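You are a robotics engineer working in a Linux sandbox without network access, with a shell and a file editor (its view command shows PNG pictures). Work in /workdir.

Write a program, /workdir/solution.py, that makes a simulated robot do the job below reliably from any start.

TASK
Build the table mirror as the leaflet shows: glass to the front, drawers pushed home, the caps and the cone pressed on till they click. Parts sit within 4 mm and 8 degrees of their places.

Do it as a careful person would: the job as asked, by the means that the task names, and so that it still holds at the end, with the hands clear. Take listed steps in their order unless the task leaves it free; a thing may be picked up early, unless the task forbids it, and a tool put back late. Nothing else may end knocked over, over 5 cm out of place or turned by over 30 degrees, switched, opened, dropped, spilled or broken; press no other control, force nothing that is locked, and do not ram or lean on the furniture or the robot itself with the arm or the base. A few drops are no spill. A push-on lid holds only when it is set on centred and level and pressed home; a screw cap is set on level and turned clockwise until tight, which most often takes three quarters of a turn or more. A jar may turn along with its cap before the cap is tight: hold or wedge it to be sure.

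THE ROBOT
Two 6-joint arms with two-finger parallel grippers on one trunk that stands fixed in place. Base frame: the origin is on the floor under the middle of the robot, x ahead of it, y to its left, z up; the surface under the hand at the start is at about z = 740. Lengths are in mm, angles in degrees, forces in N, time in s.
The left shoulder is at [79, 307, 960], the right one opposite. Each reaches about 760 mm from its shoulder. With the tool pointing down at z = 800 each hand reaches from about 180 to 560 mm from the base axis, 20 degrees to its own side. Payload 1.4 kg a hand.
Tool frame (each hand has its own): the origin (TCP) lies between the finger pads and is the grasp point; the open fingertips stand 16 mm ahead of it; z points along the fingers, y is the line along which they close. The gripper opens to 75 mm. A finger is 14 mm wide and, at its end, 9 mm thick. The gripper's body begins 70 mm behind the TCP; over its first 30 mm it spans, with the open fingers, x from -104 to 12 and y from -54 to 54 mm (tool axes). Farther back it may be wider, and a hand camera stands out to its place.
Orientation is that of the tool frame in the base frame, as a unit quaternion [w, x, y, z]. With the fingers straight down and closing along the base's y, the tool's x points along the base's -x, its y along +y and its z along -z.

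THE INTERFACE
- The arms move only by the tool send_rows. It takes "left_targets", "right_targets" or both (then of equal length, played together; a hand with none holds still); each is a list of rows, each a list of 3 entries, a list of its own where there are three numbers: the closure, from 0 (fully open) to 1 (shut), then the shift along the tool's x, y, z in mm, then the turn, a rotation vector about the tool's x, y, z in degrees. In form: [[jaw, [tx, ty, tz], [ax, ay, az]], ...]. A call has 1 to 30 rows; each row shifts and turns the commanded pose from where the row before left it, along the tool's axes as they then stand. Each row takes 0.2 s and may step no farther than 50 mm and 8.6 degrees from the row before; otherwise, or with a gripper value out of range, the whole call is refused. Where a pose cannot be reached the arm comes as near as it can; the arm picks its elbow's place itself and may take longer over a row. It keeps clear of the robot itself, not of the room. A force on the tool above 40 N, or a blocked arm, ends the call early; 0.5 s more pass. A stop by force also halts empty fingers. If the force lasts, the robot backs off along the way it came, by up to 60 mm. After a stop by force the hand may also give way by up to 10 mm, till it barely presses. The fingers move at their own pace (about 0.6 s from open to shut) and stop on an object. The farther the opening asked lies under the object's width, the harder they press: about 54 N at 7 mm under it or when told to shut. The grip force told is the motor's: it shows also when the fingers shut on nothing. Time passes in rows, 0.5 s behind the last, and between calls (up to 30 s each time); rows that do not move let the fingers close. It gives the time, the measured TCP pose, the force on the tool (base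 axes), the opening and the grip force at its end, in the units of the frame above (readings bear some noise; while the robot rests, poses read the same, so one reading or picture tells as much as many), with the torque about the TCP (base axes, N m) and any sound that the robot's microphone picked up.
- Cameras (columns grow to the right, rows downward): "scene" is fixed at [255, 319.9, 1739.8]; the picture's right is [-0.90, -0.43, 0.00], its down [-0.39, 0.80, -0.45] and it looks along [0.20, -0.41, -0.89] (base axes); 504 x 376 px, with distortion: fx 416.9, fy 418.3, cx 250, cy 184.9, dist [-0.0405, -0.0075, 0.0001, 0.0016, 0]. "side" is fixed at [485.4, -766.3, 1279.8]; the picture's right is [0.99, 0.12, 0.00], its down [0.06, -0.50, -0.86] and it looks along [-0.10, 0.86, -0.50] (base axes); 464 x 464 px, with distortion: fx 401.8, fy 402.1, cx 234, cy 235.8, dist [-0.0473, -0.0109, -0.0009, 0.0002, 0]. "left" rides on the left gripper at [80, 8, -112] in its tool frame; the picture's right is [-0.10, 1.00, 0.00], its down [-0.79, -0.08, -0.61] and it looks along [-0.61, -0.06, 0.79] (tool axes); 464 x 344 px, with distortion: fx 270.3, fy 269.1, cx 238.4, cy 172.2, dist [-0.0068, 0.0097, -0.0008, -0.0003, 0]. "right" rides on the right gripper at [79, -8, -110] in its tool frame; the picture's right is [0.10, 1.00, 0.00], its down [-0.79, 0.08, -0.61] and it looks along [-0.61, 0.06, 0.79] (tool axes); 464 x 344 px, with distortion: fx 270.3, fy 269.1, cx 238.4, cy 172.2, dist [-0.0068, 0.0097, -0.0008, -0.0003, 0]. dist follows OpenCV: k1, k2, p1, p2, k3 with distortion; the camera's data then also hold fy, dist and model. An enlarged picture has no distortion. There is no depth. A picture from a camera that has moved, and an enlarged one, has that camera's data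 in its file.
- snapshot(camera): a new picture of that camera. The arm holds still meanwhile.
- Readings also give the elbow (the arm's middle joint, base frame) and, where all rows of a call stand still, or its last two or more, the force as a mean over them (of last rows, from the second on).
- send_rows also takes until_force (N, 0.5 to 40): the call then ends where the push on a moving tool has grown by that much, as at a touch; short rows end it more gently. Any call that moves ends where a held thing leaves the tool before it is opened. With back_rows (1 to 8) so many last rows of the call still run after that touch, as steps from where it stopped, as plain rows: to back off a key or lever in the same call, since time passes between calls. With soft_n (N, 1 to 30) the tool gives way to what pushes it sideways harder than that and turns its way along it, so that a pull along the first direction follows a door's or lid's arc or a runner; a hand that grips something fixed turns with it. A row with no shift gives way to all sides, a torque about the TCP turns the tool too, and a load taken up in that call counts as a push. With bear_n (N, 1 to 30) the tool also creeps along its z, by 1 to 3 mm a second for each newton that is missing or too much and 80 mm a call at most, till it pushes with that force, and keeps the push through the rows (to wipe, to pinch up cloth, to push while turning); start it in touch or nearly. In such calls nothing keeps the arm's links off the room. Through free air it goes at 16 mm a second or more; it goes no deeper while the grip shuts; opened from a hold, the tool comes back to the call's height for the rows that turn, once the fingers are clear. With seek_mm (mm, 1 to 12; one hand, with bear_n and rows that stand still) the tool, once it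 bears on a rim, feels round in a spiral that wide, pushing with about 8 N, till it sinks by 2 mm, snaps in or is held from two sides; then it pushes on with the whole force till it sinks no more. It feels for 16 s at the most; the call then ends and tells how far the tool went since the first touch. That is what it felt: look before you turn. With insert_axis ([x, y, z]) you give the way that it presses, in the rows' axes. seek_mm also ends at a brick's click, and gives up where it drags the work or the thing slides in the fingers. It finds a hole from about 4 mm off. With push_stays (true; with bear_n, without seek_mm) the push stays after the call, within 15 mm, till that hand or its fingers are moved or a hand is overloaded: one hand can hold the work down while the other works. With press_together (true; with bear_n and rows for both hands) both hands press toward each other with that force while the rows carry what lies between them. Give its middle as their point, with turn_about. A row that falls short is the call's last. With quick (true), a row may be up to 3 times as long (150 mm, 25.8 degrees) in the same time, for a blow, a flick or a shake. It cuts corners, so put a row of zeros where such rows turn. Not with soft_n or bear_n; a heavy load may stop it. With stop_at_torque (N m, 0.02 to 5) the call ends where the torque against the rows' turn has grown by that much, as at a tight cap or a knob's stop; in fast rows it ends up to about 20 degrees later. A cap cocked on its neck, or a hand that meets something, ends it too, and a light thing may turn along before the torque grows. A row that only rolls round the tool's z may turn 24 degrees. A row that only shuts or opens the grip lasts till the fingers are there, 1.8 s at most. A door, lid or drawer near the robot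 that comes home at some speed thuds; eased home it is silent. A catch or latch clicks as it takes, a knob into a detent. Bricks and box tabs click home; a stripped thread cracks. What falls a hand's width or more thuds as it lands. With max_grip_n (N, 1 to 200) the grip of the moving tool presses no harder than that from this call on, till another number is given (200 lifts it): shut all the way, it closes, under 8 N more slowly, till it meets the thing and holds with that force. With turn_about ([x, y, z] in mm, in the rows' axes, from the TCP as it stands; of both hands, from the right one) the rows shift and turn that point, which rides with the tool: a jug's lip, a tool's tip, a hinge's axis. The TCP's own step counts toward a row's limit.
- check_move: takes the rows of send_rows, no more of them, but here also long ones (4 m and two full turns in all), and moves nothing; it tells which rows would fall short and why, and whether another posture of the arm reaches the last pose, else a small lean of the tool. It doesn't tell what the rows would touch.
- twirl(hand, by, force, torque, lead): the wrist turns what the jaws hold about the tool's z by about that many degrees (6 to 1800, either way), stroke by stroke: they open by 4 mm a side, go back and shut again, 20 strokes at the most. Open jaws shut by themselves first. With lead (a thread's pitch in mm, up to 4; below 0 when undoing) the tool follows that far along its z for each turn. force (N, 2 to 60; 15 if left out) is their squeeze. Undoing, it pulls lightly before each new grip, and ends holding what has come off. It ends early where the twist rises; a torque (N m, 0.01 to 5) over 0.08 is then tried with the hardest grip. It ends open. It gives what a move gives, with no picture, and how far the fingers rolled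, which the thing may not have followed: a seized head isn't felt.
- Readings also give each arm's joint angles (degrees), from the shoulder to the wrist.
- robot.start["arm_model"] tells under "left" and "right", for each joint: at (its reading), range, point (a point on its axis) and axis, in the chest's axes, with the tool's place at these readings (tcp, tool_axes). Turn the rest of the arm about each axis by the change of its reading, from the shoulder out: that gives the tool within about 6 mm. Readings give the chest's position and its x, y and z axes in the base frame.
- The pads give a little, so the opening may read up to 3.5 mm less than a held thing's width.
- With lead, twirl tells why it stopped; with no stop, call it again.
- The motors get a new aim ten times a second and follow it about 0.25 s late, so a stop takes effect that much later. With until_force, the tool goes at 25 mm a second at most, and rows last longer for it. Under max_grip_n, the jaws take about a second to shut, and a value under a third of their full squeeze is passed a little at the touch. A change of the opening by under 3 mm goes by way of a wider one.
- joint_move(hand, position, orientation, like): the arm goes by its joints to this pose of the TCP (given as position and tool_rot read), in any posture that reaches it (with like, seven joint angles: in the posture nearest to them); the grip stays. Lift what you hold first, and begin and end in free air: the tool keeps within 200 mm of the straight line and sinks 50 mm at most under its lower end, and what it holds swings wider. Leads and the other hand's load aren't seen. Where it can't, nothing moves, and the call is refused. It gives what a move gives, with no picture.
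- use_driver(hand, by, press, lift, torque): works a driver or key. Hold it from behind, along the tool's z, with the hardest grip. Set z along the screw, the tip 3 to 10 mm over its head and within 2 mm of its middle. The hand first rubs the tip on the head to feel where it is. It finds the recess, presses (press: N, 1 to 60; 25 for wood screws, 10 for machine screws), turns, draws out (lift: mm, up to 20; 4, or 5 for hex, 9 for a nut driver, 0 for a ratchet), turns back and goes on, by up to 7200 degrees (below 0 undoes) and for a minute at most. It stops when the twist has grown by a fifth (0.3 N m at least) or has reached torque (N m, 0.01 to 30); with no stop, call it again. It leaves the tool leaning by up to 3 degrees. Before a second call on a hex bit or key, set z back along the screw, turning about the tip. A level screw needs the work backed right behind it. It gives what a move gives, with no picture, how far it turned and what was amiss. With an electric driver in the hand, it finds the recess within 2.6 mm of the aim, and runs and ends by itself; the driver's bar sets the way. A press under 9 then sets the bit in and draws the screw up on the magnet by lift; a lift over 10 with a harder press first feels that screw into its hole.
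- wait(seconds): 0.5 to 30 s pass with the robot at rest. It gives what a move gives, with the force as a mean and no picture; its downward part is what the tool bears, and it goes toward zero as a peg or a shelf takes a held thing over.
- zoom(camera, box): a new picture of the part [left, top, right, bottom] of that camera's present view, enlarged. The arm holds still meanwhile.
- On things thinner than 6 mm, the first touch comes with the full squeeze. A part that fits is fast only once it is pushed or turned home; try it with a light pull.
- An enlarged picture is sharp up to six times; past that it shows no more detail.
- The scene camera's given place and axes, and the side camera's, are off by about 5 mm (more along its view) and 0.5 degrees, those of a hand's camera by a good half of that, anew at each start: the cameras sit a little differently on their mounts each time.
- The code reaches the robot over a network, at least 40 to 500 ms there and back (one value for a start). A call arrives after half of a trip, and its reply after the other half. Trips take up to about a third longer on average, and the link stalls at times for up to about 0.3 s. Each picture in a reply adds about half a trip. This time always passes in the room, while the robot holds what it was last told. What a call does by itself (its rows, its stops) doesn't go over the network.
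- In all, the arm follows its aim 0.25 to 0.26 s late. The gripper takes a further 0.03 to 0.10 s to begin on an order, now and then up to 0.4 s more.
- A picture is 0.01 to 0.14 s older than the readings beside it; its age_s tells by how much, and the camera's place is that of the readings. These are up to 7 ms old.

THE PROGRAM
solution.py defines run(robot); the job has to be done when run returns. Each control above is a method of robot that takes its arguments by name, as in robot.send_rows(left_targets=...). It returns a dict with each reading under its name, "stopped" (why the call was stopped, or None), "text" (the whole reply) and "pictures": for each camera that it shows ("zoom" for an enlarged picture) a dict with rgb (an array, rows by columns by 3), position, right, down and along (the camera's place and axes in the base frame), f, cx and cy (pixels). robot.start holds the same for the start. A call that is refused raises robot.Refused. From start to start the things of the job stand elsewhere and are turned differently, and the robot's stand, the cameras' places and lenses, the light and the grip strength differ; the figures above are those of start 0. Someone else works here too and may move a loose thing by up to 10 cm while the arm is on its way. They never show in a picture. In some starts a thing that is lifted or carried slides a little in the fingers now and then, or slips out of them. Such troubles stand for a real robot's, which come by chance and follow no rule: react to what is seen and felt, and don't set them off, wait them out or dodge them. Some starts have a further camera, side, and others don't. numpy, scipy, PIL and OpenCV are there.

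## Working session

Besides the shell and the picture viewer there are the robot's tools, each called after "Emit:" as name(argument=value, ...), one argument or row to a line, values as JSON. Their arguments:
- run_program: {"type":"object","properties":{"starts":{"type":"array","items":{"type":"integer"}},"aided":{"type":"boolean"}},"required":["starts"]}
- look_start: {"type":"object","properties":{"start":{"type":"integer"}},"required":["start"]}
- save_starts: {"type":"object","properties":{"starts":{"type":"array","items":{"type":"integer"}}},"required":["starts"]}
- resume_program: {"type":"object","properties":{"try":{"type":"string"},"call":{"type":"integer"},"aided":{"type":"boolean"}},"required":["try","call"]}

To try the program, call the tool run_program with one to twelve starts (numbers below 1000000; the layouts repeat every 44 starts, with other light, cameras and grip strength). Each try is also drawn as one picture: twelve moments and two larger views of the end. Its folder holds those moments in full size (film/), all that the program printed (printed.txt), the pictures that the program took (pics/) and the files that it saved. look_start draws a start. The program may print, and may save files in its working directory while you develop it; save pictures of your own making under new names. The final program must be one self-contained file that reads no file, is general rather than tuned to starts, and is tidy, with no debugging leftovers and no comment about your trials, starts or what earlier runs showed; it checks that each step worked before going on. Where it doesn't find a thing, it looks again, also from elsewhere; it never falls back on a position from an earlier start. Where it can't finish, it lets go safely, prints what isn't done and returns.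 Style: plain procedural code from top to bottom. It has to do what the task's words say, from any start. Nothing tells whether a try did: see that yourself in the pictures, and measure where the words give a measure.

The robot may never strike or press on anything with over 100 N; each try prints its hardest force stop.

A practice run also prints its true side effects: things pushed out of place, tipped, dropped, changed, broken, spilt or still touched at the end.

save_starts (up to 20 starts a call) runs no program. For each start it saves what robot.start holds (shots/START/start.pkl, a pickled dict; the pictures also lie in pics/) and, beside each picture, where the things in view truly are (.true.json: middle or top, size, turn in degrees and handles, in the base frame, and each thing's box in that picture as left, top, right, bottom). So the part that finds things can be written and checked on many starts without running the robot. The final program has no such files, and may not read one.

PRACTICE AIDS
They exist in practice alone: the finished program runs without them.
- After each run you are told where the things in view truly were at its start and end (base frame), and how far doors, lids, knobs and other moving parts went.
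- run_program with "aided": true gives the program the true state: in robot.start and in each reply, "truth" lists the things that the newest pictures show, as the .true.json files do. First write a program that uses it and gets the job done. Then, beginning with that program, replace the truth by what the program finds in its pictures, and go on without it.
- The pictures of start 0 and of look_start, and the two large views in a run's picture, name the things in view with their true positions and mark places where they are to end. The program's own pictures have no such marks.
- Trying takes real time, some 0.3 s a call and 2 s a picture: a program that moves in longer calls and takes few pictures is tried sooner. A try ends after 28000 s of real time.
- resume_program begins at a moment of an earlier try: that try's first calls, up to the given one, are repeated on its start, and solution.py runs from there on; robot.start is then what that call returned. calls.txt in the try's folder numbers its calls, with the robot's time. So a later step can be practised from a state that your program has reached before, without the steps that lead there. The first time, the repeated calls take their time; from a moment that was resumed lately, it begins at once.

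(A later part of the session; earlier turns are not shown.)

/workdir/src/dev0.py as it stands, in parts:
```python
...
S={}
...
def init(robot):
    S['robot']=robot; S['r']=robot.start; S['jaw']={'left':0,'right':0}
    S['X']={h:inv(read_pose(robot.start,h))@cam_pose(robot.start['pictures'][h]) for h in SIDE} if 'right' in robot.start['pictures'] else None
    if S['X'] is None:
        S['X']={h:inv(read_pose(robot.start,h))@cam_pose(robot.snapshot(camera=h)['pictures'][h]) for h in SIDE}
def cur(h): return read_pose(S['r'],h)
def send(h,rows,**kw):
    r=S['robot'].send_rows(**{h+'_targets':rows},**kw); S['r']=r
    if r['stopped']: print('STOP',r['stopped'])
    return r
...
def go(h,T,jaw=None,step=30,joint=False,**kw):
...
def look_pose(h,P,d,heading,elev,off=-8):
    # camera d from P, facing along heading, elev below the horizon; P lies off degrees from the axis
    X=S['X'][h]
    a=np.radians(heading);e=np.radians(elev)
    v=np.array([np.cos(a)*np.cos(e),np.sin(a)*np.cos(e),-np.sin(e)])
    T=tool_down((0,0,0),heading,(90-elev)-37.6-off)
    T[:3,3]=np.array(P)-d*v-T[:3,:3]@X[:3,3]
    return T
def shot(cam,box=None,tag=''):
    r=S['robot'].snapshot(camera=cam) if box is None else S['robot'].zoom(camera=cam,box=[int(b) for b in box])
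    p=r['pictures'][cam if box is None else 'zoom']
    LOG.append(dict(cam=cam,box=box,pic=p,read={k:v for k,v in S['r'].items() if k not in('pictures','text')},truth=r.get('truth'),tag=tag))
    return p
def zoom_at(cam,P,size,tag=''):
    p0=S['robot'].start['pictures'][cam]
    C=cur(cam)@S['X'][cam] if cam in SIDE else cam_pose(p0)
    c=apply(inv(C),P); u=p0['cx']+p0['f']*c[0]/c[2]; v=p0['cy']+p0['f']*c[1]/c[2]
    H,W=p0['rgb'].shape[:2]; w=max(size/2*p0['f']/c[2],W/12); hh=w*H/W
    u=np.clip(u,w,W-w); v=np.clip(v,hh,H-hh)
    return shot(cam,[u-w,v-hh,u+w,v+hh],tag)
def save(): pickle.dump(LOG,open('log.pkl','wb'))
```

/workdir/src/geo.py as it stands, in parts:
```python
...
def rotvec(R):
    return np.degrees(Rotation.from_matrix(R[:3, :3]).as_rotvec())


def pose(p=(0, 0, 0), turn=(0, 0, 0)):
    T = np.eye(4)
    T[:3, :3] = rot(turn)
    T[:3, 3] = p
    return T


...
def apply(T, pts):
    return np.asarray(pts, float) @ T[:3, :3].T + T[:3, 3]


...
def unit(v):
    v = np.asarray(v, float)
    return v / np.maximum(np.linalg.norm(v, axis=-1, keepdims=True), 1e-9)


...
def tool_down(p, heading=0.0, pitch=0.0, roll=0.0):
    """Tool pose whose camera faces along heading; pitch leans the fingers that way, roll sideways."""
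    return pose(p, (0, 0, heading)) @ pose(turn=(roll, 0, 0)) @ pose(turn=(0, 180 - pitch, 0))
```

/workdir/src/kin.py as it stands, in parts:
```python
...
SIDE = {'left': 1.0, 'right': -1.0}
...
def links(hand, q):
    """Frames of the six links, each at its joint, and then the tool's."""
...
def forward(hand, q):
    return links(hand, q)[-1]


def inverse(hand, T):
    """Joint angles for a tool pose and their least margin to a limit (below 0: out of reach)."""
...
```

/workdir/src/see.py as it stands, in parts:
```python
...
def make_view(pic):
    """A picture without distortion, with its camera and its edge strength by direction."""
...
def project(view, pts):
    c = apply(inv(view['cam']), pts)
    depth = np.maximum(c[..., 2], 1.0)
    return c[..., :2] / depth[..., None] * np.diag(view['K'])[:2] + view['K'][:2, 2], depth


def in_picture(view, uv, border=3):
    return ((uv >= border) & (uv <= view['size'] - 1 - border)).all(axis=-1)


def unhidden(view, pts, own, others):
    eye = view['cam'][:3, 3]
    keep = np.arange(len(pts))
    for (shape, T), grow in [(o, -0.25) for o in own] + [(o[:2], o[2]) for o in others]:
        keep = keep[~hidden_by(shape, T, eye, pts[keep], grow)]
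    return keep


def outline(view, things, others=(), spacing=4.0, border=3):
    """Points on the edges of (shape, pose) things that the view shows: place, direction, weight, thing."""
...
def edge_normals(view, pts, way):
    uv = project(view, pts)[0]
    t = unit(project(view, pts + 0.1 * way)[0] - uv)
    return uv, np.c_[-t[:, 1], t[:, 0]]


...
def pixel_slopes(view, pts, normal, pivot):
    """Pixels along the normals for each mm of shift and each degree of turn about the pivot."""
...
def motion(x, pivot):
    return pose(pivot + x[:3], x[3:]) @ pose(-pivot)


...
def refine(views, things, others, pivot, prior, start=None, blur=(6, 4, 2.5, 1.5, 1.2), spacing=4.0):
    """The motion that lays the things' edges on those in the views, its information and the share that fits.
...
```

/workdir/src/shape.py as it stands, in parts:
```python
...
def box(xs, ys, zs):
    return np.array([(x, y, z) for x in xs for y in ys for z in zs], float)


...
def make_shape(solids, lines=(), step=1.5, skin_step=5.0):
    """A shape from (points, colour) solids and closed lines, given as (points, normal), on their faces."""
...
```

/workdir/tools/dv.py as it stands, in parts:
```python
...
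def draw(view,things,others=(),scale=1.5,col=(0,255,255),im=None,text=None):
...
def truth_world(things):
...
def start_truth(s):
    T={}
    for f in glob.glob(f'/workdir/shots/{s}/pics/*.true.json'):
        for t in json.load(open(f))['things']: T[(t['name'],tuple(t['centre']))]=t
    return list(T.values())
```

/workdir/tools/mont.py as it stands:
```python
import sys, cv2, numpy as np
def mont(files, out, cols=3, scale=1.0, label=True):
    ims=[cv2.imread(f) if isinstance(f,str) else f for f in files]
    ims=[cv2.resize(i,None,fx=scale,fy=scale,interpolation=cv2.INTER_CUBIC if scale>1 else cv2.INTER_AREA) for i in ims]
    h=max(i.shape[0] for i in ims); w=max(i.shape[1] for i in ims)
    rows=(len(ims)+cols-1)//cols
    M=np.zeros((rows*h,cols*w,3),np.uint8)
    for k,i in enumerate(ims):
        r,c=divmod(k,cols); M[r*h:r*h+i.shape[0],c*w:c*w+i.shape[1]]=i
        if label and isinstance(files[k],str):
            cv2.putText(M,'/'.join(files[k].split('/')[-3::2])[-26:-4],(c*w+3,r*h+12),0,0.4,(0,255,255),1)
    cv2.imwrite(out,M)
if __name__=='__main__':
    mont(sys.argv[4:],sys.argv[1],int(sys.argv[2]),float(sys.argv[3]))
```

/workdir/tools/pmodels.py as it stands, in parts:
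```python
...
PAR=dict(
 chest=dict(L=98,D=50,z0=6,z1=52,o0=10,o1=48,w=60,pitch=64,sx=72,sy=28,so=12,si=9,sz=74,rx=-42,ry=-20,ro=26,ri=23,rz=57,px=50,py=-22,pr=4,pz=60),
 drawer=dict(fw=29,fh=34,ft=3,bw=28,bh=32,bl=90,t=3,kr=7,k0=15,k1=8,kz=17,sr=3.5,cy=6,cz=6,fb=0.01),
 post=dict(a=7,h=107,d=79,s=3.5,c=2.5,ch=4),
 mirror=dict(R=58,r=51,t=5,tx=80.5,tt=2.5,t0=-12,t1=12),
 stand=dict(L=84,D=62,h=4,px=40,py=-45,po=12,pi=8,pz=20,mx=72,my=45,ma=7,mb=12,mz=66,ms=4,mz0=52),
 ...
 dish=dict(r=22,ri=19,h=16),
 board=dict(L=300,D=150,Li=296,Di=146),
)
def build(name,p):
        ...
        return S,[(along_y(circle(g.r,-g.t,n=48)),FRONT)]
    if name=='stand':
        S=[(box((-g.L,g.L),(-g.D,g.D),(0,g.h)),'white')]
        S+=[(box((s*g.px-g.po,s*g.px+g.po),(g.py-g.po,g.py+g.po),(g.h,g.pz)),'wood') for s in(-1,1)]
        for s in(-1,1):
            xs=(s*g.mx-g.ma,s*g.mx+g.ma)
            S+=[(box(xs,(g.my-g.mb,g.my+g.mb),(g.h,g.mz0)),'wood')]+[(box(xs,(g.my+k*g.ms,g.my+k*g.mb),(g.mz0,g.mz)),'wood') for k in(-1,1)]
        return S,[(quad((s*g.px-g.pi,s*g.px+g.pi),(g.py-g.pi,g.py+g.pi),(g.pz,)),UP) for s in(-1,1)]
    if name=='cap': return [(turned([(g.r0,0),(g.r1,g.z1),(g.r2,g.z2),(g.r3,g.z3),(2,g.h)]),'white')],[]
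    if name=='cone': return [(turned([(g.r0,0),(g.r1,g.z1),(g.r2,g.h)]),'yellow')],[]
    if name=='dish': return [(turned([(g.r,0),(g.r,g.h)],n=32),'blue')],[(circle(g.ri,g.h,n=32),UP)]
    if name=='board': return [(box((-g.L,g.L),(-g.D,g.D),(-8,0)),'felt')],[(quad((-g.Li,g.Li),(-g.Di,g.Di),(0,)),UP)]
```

```bash
cd /workdir/tools; cat >> ../src/see.py <<'E'


# ---------------------------------------------------------------- coarse search by edges and colours

# log(red / green), log(blue / green) and their spreads
COLOURS = {'white': (0.03, -0.05, 0.05, 0.06), 'felt': (-0.11, -0.16, 0.06, 0.07), 'gold': (0.21, -0.52, 0.12, 0.2),
           'yellow': (0.16, -0.72, 0.11, 0.2), 'blue': (-0.55, 0.3, 0.22, 0.14), 'green': (-0.5, -0.15, 0.16, 0.1),
           'pink': (0.55, 0.17, 0.18, 0.13), 'purple': (0.2, 0.52, 0.12, 0.22), 'rose': (0.3, 0.05, 0.12, 0.08),
           'wood': (0.18, -0.28, 0.08, 0.1)}
DIRECTIONS = 8
LAYER = {name: DIRECTIONS + i for i, name in enumerate(COLOURS)}


def chroma(rgb):
    tone = np.log(cv2.GaussianBlur(rgb.astype(np.float32), (0, 0), 0.7) + 4)
    return tone[..., 0] - tone[..., 1], tone[..., 2] - tone[..., 1], tone.max(axis=2)


def colour_map(view, name):
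    if 'chroma' not in view:
        view['chroma'] = chroma(view['rgb'])
    a, b, light = view['chroma']
    a0, b0, sa, sb = COLOURS[name]
    cast = view.get('cast', (0, 0))
    like = np.exp(-0.5 * (((a - a0 - cast[0]) / sa) ** 2 + ((b - b0 - cast[1]) / sb) ** 2) ** 2 / 3)
    dark = 4.1 if name == 'white' else 3.5
    return (like * np.clip((light - dark) / 0.4, 0, 1)).astype(np.float32)


def score_layers(view, soft, masked):
    """Edge strength by direction and likeness to each colour, softened; a rim and the mask say nothing."""
    if 'layers' not in view:
        xx, xy, yy = ((a * b).mean(axis=2) for a, b in ((view['gx'],) * 2, (view['gx'], view['gy']), (view['gy'],) * 2))
        edges = []
        for a in np.arange(DIRECTIONS) * np.pi / DIRECTIONS:
            c, s = float(np.cos(a)), float(np.sin(a))
            across = np.maximum(xx * c * c + 2 * xy * c * s + yy * s * s, 0)
            g = np.maximum(np.sqrt(across) - 1.5 * np.sqrt(np.maximum(xx + yy - across, 0)), 0)
            edges.append(g * g / (g * g + 4 * view['floor'] ** 2))
        view['layers'] = {0: edges + [colour_map(view, name) for name in COLOURS]}
    if (soft, masked) not in view['layers']:
        disc = cv2.getStructuringElement(cv2.MORPH_ELLIPSE, (2 * int(soft * 0.7) + 1,) * 2)
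        layers = [cv2.GaussianBlur(cv2.dilate(m, disc) if i < DIRECTIONS else m, (0, 0), 0.6 * soft)
                  for i, m in enumerate(view['layers'][0])]
        layers = np.pad(np.array(layers, np.float32), ((0, 0), (1, 1), (1, 1)), constant_values=0.3)
        if masked and 'mask' in view:
            layers[:, 1:-1, 1:-1][:, view['mask']] = 0.3
        view['layers'][soft, masked] = layers
    return view['layers'][soft, masked]


def skin_points(view, things, others, count, border=2):
    """Up to count points on each thing's visible skin, with their colours' layers and their things."""
    rows = []
    for k, (shape, T) in enumerate(things):
        sight = unit(apply(inv(T), view['cam'][:3, 3]) - shape['skin'])
        pts = apply(T, shape['skin'])
        uv, depth = project(view, pts)
        facing = np.sum(sight * shape['skin_normal'], axis=1) > 0.2
        i = np.flatnonzero(facing & in_picture(view, uv, border) & (depth > 20))
        i = i[np.isin(shape['skin_colour'][i], list(LAYER))]
        for colour in np.unique(shape['skin_colour'][i]):
            j = i[shape['skin_colour'][i] == colour]
            j = j[::int(np.sqrt(len(i) * len(j)) / count) + 1]
            rows.append(np.c_[pts[j], np.full(len(j), LAYER[colour]), np.full(len(j), k)])
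    rows = np.vstack(rows + [np.zeros((0, 5))])
    rows = rows[unhidden(view, rows[:, :3], things, others)]
    return rows[:, :3], rows[:, 3].astype(int), rows[:, 4].astype(int)


def search(view, things, others, pivot, cov, tries=3000, masked=True, keep=3):
    """The best few (score, motion) for the things, drawn at random with covariance cov and then improved."""
    rng = np.random.default_rng(1)
    root = np.linalg.cholesky(cov)
    pts, way, weight, _ = outline(view, things, others, 6.0, -30)
    skin, colour, _ = skin_points(view, things, others, 60, -30)
    if len(pts) < 6:
        return []
    thin, lean = slice(None, None, len(pts) // 260 + 1), slice(None, None, len(skin) // 140 + 1)
    pts, way, weight, skin, colour = pts[thin], way[thin], weight[thin], skin[lean], colour[lean]
    normal = edge_normals(view, pts, way)[1]
    layer = np.r_[np.round(np.arctan2(normal[:, 1], normal[:, 0]) / np.pi * DIRECTIONS).astype(int) % DIRECTIONS, colour]
    slopes = pixel_slopes(view, pts, normal, pivot) @ root
    sight = slopes.T @ slopes / len(pts)
    weight = np.r_[0.6 * weight / weight.sum(), np.full(len(skin), 0.4 / max(len(skin), 1))].astype(np.float32)
    pts = (np.vstack([pts, skin]) - pivot).astype(np.float32)
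    back, (width, height), K = inv(view['cam']), view['size'], view['K'].astype(np.float32)

    def scores(z, soft):
        layers = score_layers(view, soft, masked)
        x = z @ root.T
        R = (back[:3, :3] @ Rotation.from_rotvec(np.radians(x[:, 3:])).as_matrix()).astype(np.float32)
        c = R @ pts.T + apply(back, pivot + x[:, :3]).astype(np.float32)[:, :, None]
        depth = np.maximum(c[:, 2], 1)
        u = np.clip(c[:, 0] / depth * K[0, 0] + K[0, 2] + 1.5, 0, width + 1).astype(np.int32)
        v = np.clip(c[:, 1] / depth * K[1, 1] + K[1, 2] + 1.5, 0, height + 1).astype(np.int32)
        return layers[layer, v, u] @ weight - 0.003 * np.sum(z * z, axis=1)

    spread = np.sqrt(np.trace(sight))
    soft = 6.0 if spread > 16 else 3.0 if spread > 5 else 1.5
    z = np.vstack([np.zeros((1, 6)), 1.2 * rng.standard_normal((tries, 6))])
    z = z[np.argsort(-scores(z, soft))[:max(3, tries // 150)]]
    while soft >= 1.5:
        step = np.linalg.cholesky(np.linalg.inv(4 * np.eye(6) + sight / (0.6 * soft) ** 2))
        for shrink in (1.0, 1.0, 0.6, 0.35):
            trial = z[:, None] + shrink * rng.standard_normal((len(z), 30, 6)) @ step.T
            trial[:, 0] = z
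            s = scores(trial.reshape(-1, 6), soft).reshape(len(z), -1)
            z, best = trial[np.arange(len(z)), s.argmax(axis=1)], s.max(axis=1)
        order = np.argsort(-best)[:max(3, len(z) * 2 // 3)]
        z, best, soft = z[order], best[order], soft / 2
    chosen = []
    for i in range(len(z)):
        if all((z[i] - z[j]) @ sight @ (z[i] - z[j]) > 4 for j in chosen):
            chosen.append(i)
    return [(best[i], motion(root @ z[i], pivot)) for i in chosen[:keep]]
E
python3 - <<'E'
from dv import *
for s in range(20):
    st=pickle.load(open(f'/workdir/shots/{s}/start.pkl','rb'))
    print(s,np.round(st['left_position']),np.round(st['right_position']),[t['centre'] for t in start_truth(s) if 'basket' in t['name']],end=' ; ')
print()
for q in ([-45,-20,115,85,90,0],[-35,-25,120,85,90,0]): print(forward('left',q)[:3,3],[l[:3,3] for l in links('left',q)][2:4])
E
cat > ../solution.py <<'E'
import sys; sys.path.insert(0,'/workdir/src')
from dev0 import *
def run(robot):
    init(robot)
    tr={t['name']:t for t in robot.start['truth']}
    ch=np.array(tr['cream drawer chest']['centre']); bd=np.array(tr['green felt board']['centre'])
    park={h:forward(h,[-35,-25,120,85,90,0]) for h in SIDE}
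    for h in SIDE: go(h,park[h],joint=True)
    shot('scene',tag='park')
    for dx,dy in ((0,0),(0,190),(0,-190)): zoom_at('scene',bd+(dx,dy,30),380,tag='scene')
    rng=np.random.default_rng(5)
    for h in SIDE:
        s=SIDE[h]; n=0
        while n<14:
            P=bd+(rng.uniform(-50,50),s*rng.uniform(-80,180),30)
            T=look_pose(h,P,rng.uniform(230,330),-s*rng.uniform(-30,90),rng.uniform(35,75))
            q,m=inverse(h,T)
            if m<4 or T[2,3]<915 or T[0,3]>bd[0]+60: continue
            go(h,T,joint=True,jaw=[0,0,0,0,0,0,0,0,0.23,0.45,0.64,0.81,1,0][n]); r=send(h,[[S['jaw'][h],[0,0,0],[0,0,0]]])
            shot(h,tag='wide'); n+=1
            if n in(8,9,11,13): zoom_at(h,apply(cur(h),(0,0,0)),110,tag='fingers')
        go(h,park[h],joint=True)
    # the left camera looks at the right gripper
    G=tool_down((300,-130,960),0)
    go('right',G,joint=True)
    for hd,jw in ((0,0),(90,0),(50,0),(-30,1)):
        go('right',tool_down((300,-130,960),hd),jaw=jw)
        T=look_pose('left',(310,-130,1020),380,-80,10,off=-10); print(inverse('left',T),T[:3,3])
        go('left',T,joint=True); shot('left',tag='gripper'); zoom_at('left',(310,-130,1020),300,tag='gripper')
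        if 'side' in robot.start['pictures']: zoom_at('side',(300,-130,1030),300,tag='gripper')
    save()
E
```

```text
0 [297. 401. 988.] [ 286. -272.  991.] [[575.0, 390.0, 785.0]] ; 1 [301. 147. 992.] [ 266. -451.  990.] [] ; 2 [278. 437. 991.] [ 331. -215.  992.] [[575.0, 490.0, 785.0]] ; 3 [260.  83. 992.] [ 291. -162.  992.] [] ; 4 [305. 137. 992.] [ 248. -477.  992.] [] ; 5 [266.  66. 991.] [ 298. -150.  991.] [] ; 6 [ 268.  450. 1029.] [ 252. -472.  990.] [[525.0, 490.0, 785.0]] ; 7 [314. 114. 992.] [ 250. -475.  992.] [] ; 8 [273.  19. 992.] [ 309. -246.  992.] [] ; 9 [268.  59. 992.] [ 307. -248.  992.] [] ; 10 [ 255.  464. 1017.] [ 302. -146.  992.] [[575.0, 540.0, 785.0]] ; 11 [284. 426. 989.] [ 231. -492.  991.] [[625.0, 440.0, 785.0]] ; 12 [299. 395. 989.] [ 316. -301.  992.] [[625.0, 390.0, 785.0]] ; 13 [ 264.   73. 1015.] [ 289. -167.  992.] [] ; 14 [295. 405. 990.] [ 309. -245.  992.] [[575.0, 390.0, 785.0]] ; 15 [309. 124. 992.] [ 261. -461.  990.] [] ; 16 [264.  70. 992.] [ 288. -168. 1016.] [] ; 17 [262.  75. 992.] [ 318. -234. 1031.] [] ; 18 [300. 391. 986.] [ 302. -254.  992.] [[575.0, 390.0, 785.0]] ; 19 [270.  46. 992.] [ 233. -491.  991.] [] ; 
[ 155.46  395.46 1006.2 ] [array([  10.3 ,  250.3 , 1208.08]), array([ 186.57,  426.57, 1246.5 ])]
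[153.16 365.23 997.38] [array([ -15.01,  247.48, 1199.27]), array([ 189.2 ,  390.47, 1237.68])]
```

Emit:
run_program(
  starts=[0,5,17],
  aided=true,
)

```text
start 0: the program ran to its end; ended at 181 s after 121 calls; force stops 0; side effects: none; picture: runs/005_start0/film.png
truly, at the start (base frame, mm): cream drawer chest middle [517.0, -57.0, 785.0], turned -89.0 degrees; green mini drawer middle [396.0, 186.0, 765.0], turned -89.0 degrees; pink mini drawer middle [543.0, 189.0, 765.0], turned -89.0 degrees; purple mini drawer middle [397.0, 96.0, 765.0], turned -89.0 degrees; gold mirror post middle [485.0, -232.0, 805.0], turned -89.0 degrees; gold mirror post middle [486.0, -312.0, 805.0], turned -89.0 degrees; round pink mirror middle [576.0, -271.0, 812.0], turned -89.0 degrees; blue earring dish middle [373.0, -65.0, 756.0], turned 11.0 degrees; white post cap middle [369.0, -204.0, 759.0], turned -6.0 degrees; white post cap middle [386.0, -269.0, 759.0], turned -89.0 degrees; yellow ring cone middle [387.0, -329.0, 773.0], turned -89.0 degrees; wooden parts stand middle [531.0, -272.0, 781.0], turned -89.0 degrees; white washing basket middle [575.0, 390.0, 785.0], turned 180.0 degrees; lilac t-shirt middle [598.0, 398.0, 788.0]; green felt board middle [472.0, -68.0, 744.0], turned -89.0 degrees; folded lilac t-shirt middle [519.0, -584.0, 769.0], turned -89.0 degrees
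truly, at the end (base frame, mm): cream drawer chest middle [517.0, -57.0, 785.0], turned -89.0 degrees; green mini drawer middle [396.0, 186.0, 765.0], turned -89.0 degrees; pink mini drawer middle [543.0, 189.0, 765.0], turned -89.0 degrees; purple mini drawer middle [397.0, 96.0, 765.0], turned -89.0 degrees; gold mirror post middle [485.0, -232.0, 805.0], turned -89.0 degrees; gold mirror post middle [486.0, -312.0, 805.0], turned -89.0 degrees; round pink mirror middle [576.0, -271.0, 812.0], turned -89.0 degrees; blue earring dish middle [373.0, -65.0, 756.0], turned 11.0 degrees; white post cap middle [369.0, -204.0, 759.0], turned -6.0 degrees; white post cap middle [386.0, -269.0, 759.0], turned -89.0 degrees; yellow ring cone middle [387.0, -329.0, 773.0], turned -89.0 degrees; green felt board middle [472.0, -68.0, 744.0], turned -89.0 degrees; wooden parts stand middle [531.0, -272.0, 781.0], turned -89.0 degrees
(array([ 27.38537896, -22.62775963, 109.69003526,  54.68440647,
        50.9845996 , -38.60592883]), np.float64(33.31559352925939)) [ 260.99621763  101.9982258  1081.71715207]
(array([ 27.38537896, -22.62775963, 109.69003526,  54.68440647,
        50.9845996 , -38.60592883]), np.float64(33.31559352925939)) [ 260.99621763  101.9982258  1081.71715207]
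(array([ 27.38537896, -22.62775963, 109.69003526,  54.68440647,
        50.9845996 , -38.60592883]), np.float64(33.31559352925939)) [ 260.99621763  101.9982258  1081.71715207]
(array([ 27.38537896, -22.62775963, 109.69003526,  54.68440647,
        50.9845996 , -38.60592883]), np.float64(33.31559352925939)) [ 260.99621763  101.9982258  1081.71715207]

start 5: the program ran to its end; ended at 168 s after 121 calls; force stops 0; side effects: none; picture: runs/005_start5/film.png
truly, at the start (base frame, mm): cream drawer chest middle [430.0, 37.0, 785.0], turned -91.0 degrees; green mini drawer middle [318.0, 284.0, 765.0], turned -91.0 degrees; pink mini drawer middle [465.0, 281.0, 765.0], turned -91.0 degrees; purple mini drawer middle [316.0, 194.0, 765.0], turned -91.0 degrees; gold mirror post middle [392.0, -138.0, 805.0], turned -91.0 degrees; gold mirror post middle [390.0, -218.0, 805.0], turned -91.0 degrees; round pink mirror middle [481.0, -179.0, 812.0], turned -91.0 degrees; blue earring dish middle [311.0, 86.0, 756.0], turned 53.0 degrees; white post cap middle [292.0, -111.0, 759.0], turned -91.0 degrees; white post cap middle [291.0, -171.0, 759.0], turned -91.0 degrees; yellow ring cone middle [273.0, -230.0, 773.0], turned 17.0 degrees; green felt board middle [385.0, 28.0, 744.0], turned -91.0 degrees; wooden parts stand middle [436.0, -179.0, 781.0], turned -91.0 degrees; table mirror leaflet middle [665.0, -53.0, 873.0], turned -92.0 degrees; folded lilac t-shirt middle [419.0, -484.0, 769.0], turned -89.0 degrees; folded lilac t-shirt middle [436.0, -479.0, 749.0], turned -91.0 degrees
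truly, at the end (base frame, mm): cream drawer chest middle [430.0, 37.0, 785.0], turned -91.0 degrees; green mini drawer middle [318.0, 284.0, 765.0], turned -91.0 degrees; pink mini drawer middle [465.0, 281.0, 765.0], turned -91.0 degrees; purple mini drawer middle [316.0, 194.0, 765.0], turned -91.0 degrees; gold mirror post middle [392.0, -138.0, 805.0], turned -91.0 degrees; gold mirror post middle [390.0, -218.0, 805.0], turned -91.0 degrees; round pink mirror middle [481.0, -179.0, 812.0], turned -91.0 degrees; blue earring dish middle [311.0, 86.0, 756.0], turned 53.0 degrees; white post cap middle [292.0, -111.0, 759.0], turned -91.0 degrees; white post cap middle [291.0, -171.0, 759.0], turned -91.0 degrees; yellow ring cone middle [273.0, -230.0, 773.0], turned 17.0 degrees; wooden parts stand middle [436.0, -179.0, 781.0], turned -91.0 degrees; green felt board middle [385.0, 28.0, 744.0], turned -91.0 degrees; table mirror leaflet middle [665.0, -53.0, 873.0], turned -92.0 degrees; folded lilac t-shirt middle [419.0, -484.0, 769.0], turned -89.0 degrees; folded lilac t-shirt middle [436.0, -479.0, 749.0], turned -91.0 degrees
(array([ 27.35913492, -22.60877934, 109.58575077,  54.7864154 ,
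        50.96835388, -38.63245947]), np.float64(33.213584598515126)) [ 261.00014265  102.10235708 1082.09705845]
(array([ 27.35913492, -22.60877934, 109.58575077,  54.7864154 ,
        50.96835388, -38.63245947]), np.float64(33.213584598515126)) [ 261.00014265  102.10235708 1082.09705845]
(array([ 27.35913492, -22.60877934, 109.58575077,  54.7864154 ,
        50.96835388, -38.63245947]), np.float64(33.213584598515126)) [ 261.00014265  102.10235708 1082.09705845]
(array([ 27.35913492, -22.60877934, 109.58575077,  54.7864154 ,
        50.96835388, -38.63245947]), np.float64(33.213584598515126)) [ 261.00014265  102.10235708 1082.09705845]

start 17: the program ran to its end; ended at 175 s after 121 calls; force stops 0; side effects: none; picture: runs/005_start17/film.png
truly, at the start (base frame, mm): cream drawer chest middle [533.0, 34.0, 785.0], turned -83.0 degrees; green mini drawer middle [387.0, 224.0, 765.0], turned -59.0 degrees; pink mini drawer middle [538.0, 214.0, 765.0], turned -90.0 degrees; purple mini drawer middle [391.0, 123.0, 765.0], turned -90.0 degrees; gold mirror post middle [474.0, -207.0, 805.0], turned -90.0 degrees; gold mirror post middle [474.0, -287.0, 805.0], turned -90.0 degrees; round pink mirror middle [564.0, -246.0, 812.0], turned -90.0 degrees; blue earring dish middle [388.0, -18.0, 756.0], turned -113.0 degrees; white post cap middle [374.0, -182.0, 759.0], turned -90.0 degrees; white post cap middle [374.0, -242.0, 759.0], turned -90.0 degrees; yellow ring cone middle [374.0, -302.0, 773.0], turned -90.0 degrees; green felt board middle [464.0, -42.0, 744.0], turned -90.0 degrees; wooden parts stand middle [519.0, -246.0, 781.0], turned -90.0 degrees; folded lilac t-shirt middle [519.0, -534.0, 769.0], turned -89.0 degrees
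truly, at the end (base frame, mm): cream drawer chest middle [533.0, 34.0, 785.0], turned -83.0 degrees; green mini drawer middle [387.0, 224.0, 765.0], turned -59.0 degrees; pink mini drawer middle [538.0, 214.0, 765.0], turned -90.0 degrees; purple mini drawer middle [391.0, 123.0, 765.0], turned -90.0 degrees; gold mirror post middle [474.0, -207.0, 805.0], turned -90.0 degrees; gold mirror post middle [474.0, -287.0, 805.0], turned -90.0 degrees; round pink mirror middle [564.0, -246.0, 812.0], turned -90.0 degrees; blue earring dish middle [388.0, -18.0, 756.0], turned -113.0 degrees; white post cap middle [374.0, -182.0, 759.0], turned -90.0 degrees; white post cap middle [374.0, -242.0, 759.0], turned -90.0 degrees; yellow ring cone middle [374.0, -302.0, 773.0], turned -90.0 degrees; green felt board middle [464.0, -42.0, 744.0], turned -90.0 degrees; wooden parts stand middle [519.0, -246.0, 781.0], turned -90.0 degrees
(array([ 27.32501644, -22.58447076, 109.6843346 ,  54.68526014,
        50.94724269, -38.66696876]), np.float64(33.31473986074087)) [ 261.26700684  102.10241421 1081.60458042]
(array([ 27.32501644, -22.58447076, 109.6843346 ,  54.68526014,
        50.94724269, -38.66696876]), np.float64(33.31473986074087)) [ 261.26700684  102.10241421 1081.60458042]
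(array([ 27.32501644, -22.58447076, 109.6843346 ,  54.68526014,
        50.94724269, -38.66696876]), np.float64(33.31473986074087)) [ 261.26700684  102.10241421 1081.60458042]
(array([ 27.32501644, -22.58447076, 109.6843346 ,  54.68526014,
        50.94724269, -38.66696876]), np.float64(33.31473986074087)) [ 261.26700684  102.10241421 1081.60458042]
```

```bash
cd /workdir; ls runs; python3 - <<'E'
import pickle,sys,glob
sys.path.insert(0,'tools')
from mont import mont
L=pickle.load(open(glob.glob('runs/005*/log.pkl')[0],'rb'))
mont([l['pic']['rgb'][...,::-1] for l in L if l['tag'] in('gripper',)],'v/a.png',3,1)
E
```

```text
002_start0
003_start0
004_start0
005_start0
005_start17
005_start5
```

View /workdir/v/a.png

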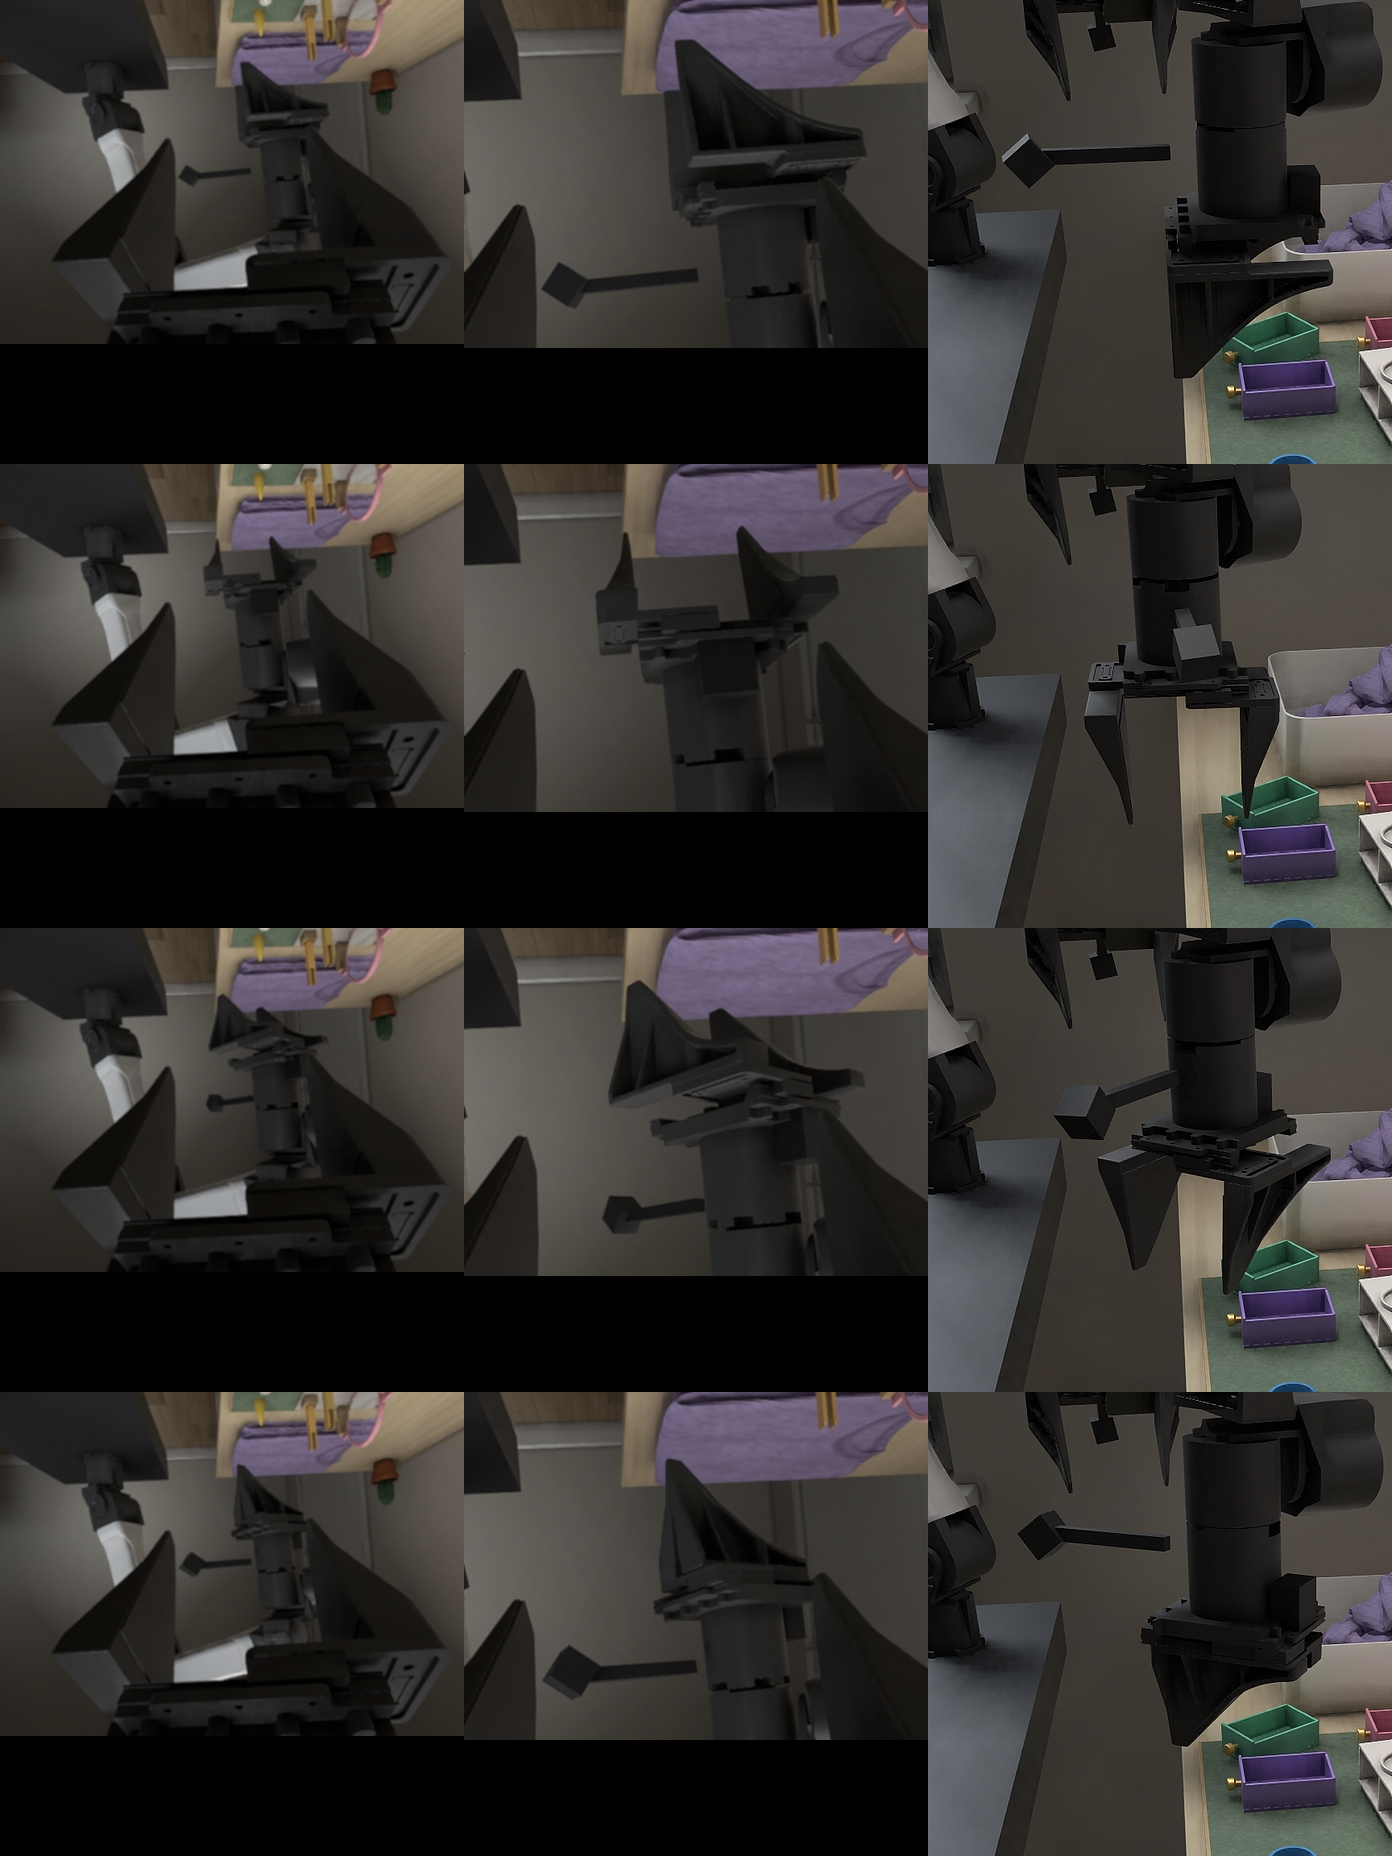

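```bash
cd /workdir/tools; python3 - <<'E'
s=open('pmodels.py').read()
s=s.replace(" board=dict("," finger=dict(tz=16,tx0=-7,tx1=7,ty=3,mz=0,mx0=-22,mx1=7.5,my=7,bz=-48,bx0=-66,bx1=10,by=20,ez=-61),\n board=dict(")
s=s.replace("    if name=='cap':","""    if name=='finger':
        return [(np.vstack([box((g.tx0,g.tx1),(0,g.ty),(g.tz,)),box((g.mx0,g.mx1),(0,g.my),(g.mz,))]),'black'),
                (np.vstack([box((g.mx0,g.mx1),(0,g.my),(g.mz,)),box((g.bx0,g.bx1),(0,g.by),(g.bz,g.ez))]),'black')],[]
    if name=='cap':""")
open('pmodels.py','w').write(s)
E
cat >> dv.py <<'E'
from pmodels import *
def read_pose(r,h):
    w,x,y,z=r[h+'_tool_rot']; T=np.eye(4); T[:3,:3]=Rotation.from_quat([x,y,z,w]).as_matrix(); T[:3,3]=r[h+'_position']; return T
def shapes(PAR):
    SH={}
    for k,p in PAR.items():
        S,Ln=build(k,p)
        if k=='drawer':
            for c in('green','pink','purple'): SH[c]=make_shape([(a,c if b=='green' else b) for a,b in S],Ln)
        elif k=='finger':
            SH['fingerA']=make_shape(S); SH['fingerB']=make_shape([(a*(1,-1,1),b) for a,b in S])
        else: SH[k]=make_shape([(a,'rose' if b=='pink' else b) for a,b in S],Ln,step=1.5 if k!='board' else 3,skin_step={'board':20,'chest':5,'stand':5}.get(k,3))
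    return SH
BODY=make_shape([(box((-104,12),(-54,54),(-100,-66)),'black')])
def gripper(SH,T,gap): return [(SH['fingerA'],T@pose((0,gap/2,0))),(SH['fingerB'],T@pose((0,-gap/2,0))),(BODY,T)]
def add_mask(v,G):
    m=np.zeros(v['size'][::-1],np.uint8)
    for s,T in G:
        uv,d=project(v,apply(T,s['corners'])); cv2.fillConvexPoly(m,cv2.convexHull(np.clip(uv,-5000,5000).astype(np.int32)),1)
    v['mask']=cv2.dilate(m,np.ones((9,9)))>0
E
cat > m2.py <<'E'
from dv import *
import time
SH=shapes(PAR)
OUT=[];ims=[]
for run,s in (('004_start0',0),('005_start0',0),('005_start5',5),('005_start17',17)):
    L=pickle.load(open(f'/workdir/runs/{run}/log.pkl','rb')); W=truth_world(start_truth(s))
    th=[(SH[k.rstrip('12')],T) for k,T in W.items()]
    grp=None
    for l in L:
        if l['tag']=='gripper': continue
        h=l['cam']
        if h=='scene':
            if l['box'] is None: continue
            if grp is None:
                v=make_view(l['pic']); M,*_=refine([make_view(k['pic']) for k in L if k['cam']=='scene' and k['box'] is not None][:4],th,[],np.array([470,0,770.]),np.diag([1e-2]*3+[1]*3),blur=(12,8,5,3,2))
                grp=dict(run=run,s=s,cam=h,pics=[],C=inv(M)@v['cam'],W=W); OUT.append(grp)
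            grp['pics'].append(l['pic']); continue
        if l['tag']!='wide': grp['pics'].append(l['pic']); continue
        v=make_view(l['pic']); T=read_pose(l['read'],h); G=gripper(SH,T,l['read'][h+'_finger_gap']); add_mask(v,G)
        t=time.time()
        piv=apply(T,(-20,0,-150)); cov=np.diag([5,5,5,3,3,3.])**2
        oth=[g+(3,) for g in G]
        res=[]
        for sc,M in search(v,th,[],piv,cov,tries=5000):
            M,info,sh,am=refine([v],th,oth,piv,np.linalg.inv(cov),M,blur=(3,2,1.5))
            res.append(((sh@am)/am.sum(),sc,M))
        q,sc,M=max(res,key=lambda x:x[0])
        E=inv(T)@inv(M)@T
        print(run,h,f'{time.time()-t:.1f}s',np.round([r[0] for r in res],2),round(sc,2),(inv(M)@T)[:3,3]-T[:3,3],rotvec(inv(M)))
        grp=dict(run=run,s=s,cam=h,pics=[l['pic']],C=inv(M)@v['cam'],W=W,read=l['read'],X=inv(T)@v['cam'],q=q); OUT.append(grp)
        if len(OUT)%16==3: ims.append(draw(v,G,col=(0,0,255),im=draw(v,[(a,M@b) for a,b in th],oth)))
pickle.dump(OUT,open('/workdir/v/groups.pkl','wb'))
mont(ims[:4],'/workdir/v/a.png',2,1)
E
python3 m2.py > ../v/m2.txt; awk 'NR%3==0' ../v/m2.txt
```

```text
004_start0 right 0.4s [0.51] 0.51 [-3.89 -1.13 10.05] [-1.78 -1.4   1.89]
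004_start0 left 0.4s [0.69] 0.44 [-0.43 -1.37  5.34] [-0.75 -2.34  2.54]
005_start0 left 0.5s [0.63] 0.54 [-6.29 -9.03  3.04] [-2.24 -2.58  2.99]
005_start0 left 0.5s [0.61] 0.5 [-5.1  -7.13 -1.27] [-2.17 -2.64  3.1 ]
005_start0 left 0.5s [0.6] 0.46 [-1.6  -3.33  7.75] [-0.41 -2.22  3.33]
005_start0 left 0.4s [0.59] 0.5 [-2.39 -5.84  1.64] [-1.68 -2.7   2.91]
005_start0 left 0.5s [0.6] 0.56 [-4.36 -8.5   1.77] [-2.37 -2.35  3.16]
005_start0 right 0.4s [0.64] 0.48 [-4.79  2.19  7.5 ] [-1.   -1.81  2.47]
005_start0 right 0.4s [0.6] 0.55 [-0.73 -0.45  9.65] [-0.58 -1.68  2.87]
005_start0 right 0.5s [0.54 0.53] 0.55 [-7.38  4.12 10.09] [-1.49 -0.91  2.82]
005_start0 right 0.4s [0.54] 0.49 [-1.22 -3.91 11.06] [-2.04 -1.54  2.3 ]
005_start0 right 0.4s [0.56] 0.49 [-0.1  -3.64 10.57] [-1.64 -1.98  2.58]
005_start5 left 0.4s [0.59] 0.49 [ 3.69 11.56 -2.67] [3.57 1.81 3.84]
005_start5 left 0.4s [0.59] 0.5 [ 2.79  9.79 -1.31] [3.76 1.52 3.54]
005_start5 left 0.4s [0.59] 0.47 [ 3.28 11.15 -1.94] [3.96 1.06 3.51]
005_start5 left 0.4s [0.59] 0.52 [1.72 6.15 0.61] [3.6  1.92 3.25]
005_start5 right 0.4s [0.56] 0.5 [-4.74  1.88  2.1 ] [ 1.35  0.98 -0.48]
005_start5 right 0.5s [0.5] 0.45 [0.61 3.69 0.91] [ 1.51  1.49 -1.17]
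005_start5 right 0.4s [0.56] 0.51 [-5.64 -0.05  5.06] [ 0.45  1.   -0.48]
005_start5 right 0.5s [0.64] 0.52 [-0.53  1.73 -0.61] [ 0.86  1.35 -0.85]
005_start5 right 0.4s [0.57] 0.42 [-4.78  1.1   0.62] [ 1.42  1.34 -0.86]
005_start17 left 0.3s [0.54] 0.53 [0.29 0.3  7.43] [ 0.96  0.91 -0.46]
005_start17 left 0.4s [0.56] 0.53 [1.57 3.16 3.38] [ 1.19  0.91 -0.89]
005_start17 left 0.4s [0.53] 0.49 [-0.86  0.99  8.52] [ 1.35  0.29 -0.21]
005_start17 left 0.3s [0.55] 0.5 [1.22 4.95 2.18] [ 1.44  0.43 -0.67]
005_start17 left 0.4s [0.59] 0.53 [1.47 3.67 2.7 ] [ 1.06  0.39 -0.67]
005_start17 right 0.6s [0.61] 0.52 [ 1.96 -8.2  -2.11] [-2.83  0.66  0.68]
005_start17 right 0.5s [0.51] 0.43 [ 2.4  -3.76  1.01] [-1.02  1.99  0.47]
005_start17 right 0.4s [0.54] 0.45 [ 2.64 -4.29  0.58] [-1.09  1.74  0.74]
005_start17 right 0.4s [0.57] 0.56 [ 3.81 -9.85 -3.42] [-2.64  0.72  0.25]
```

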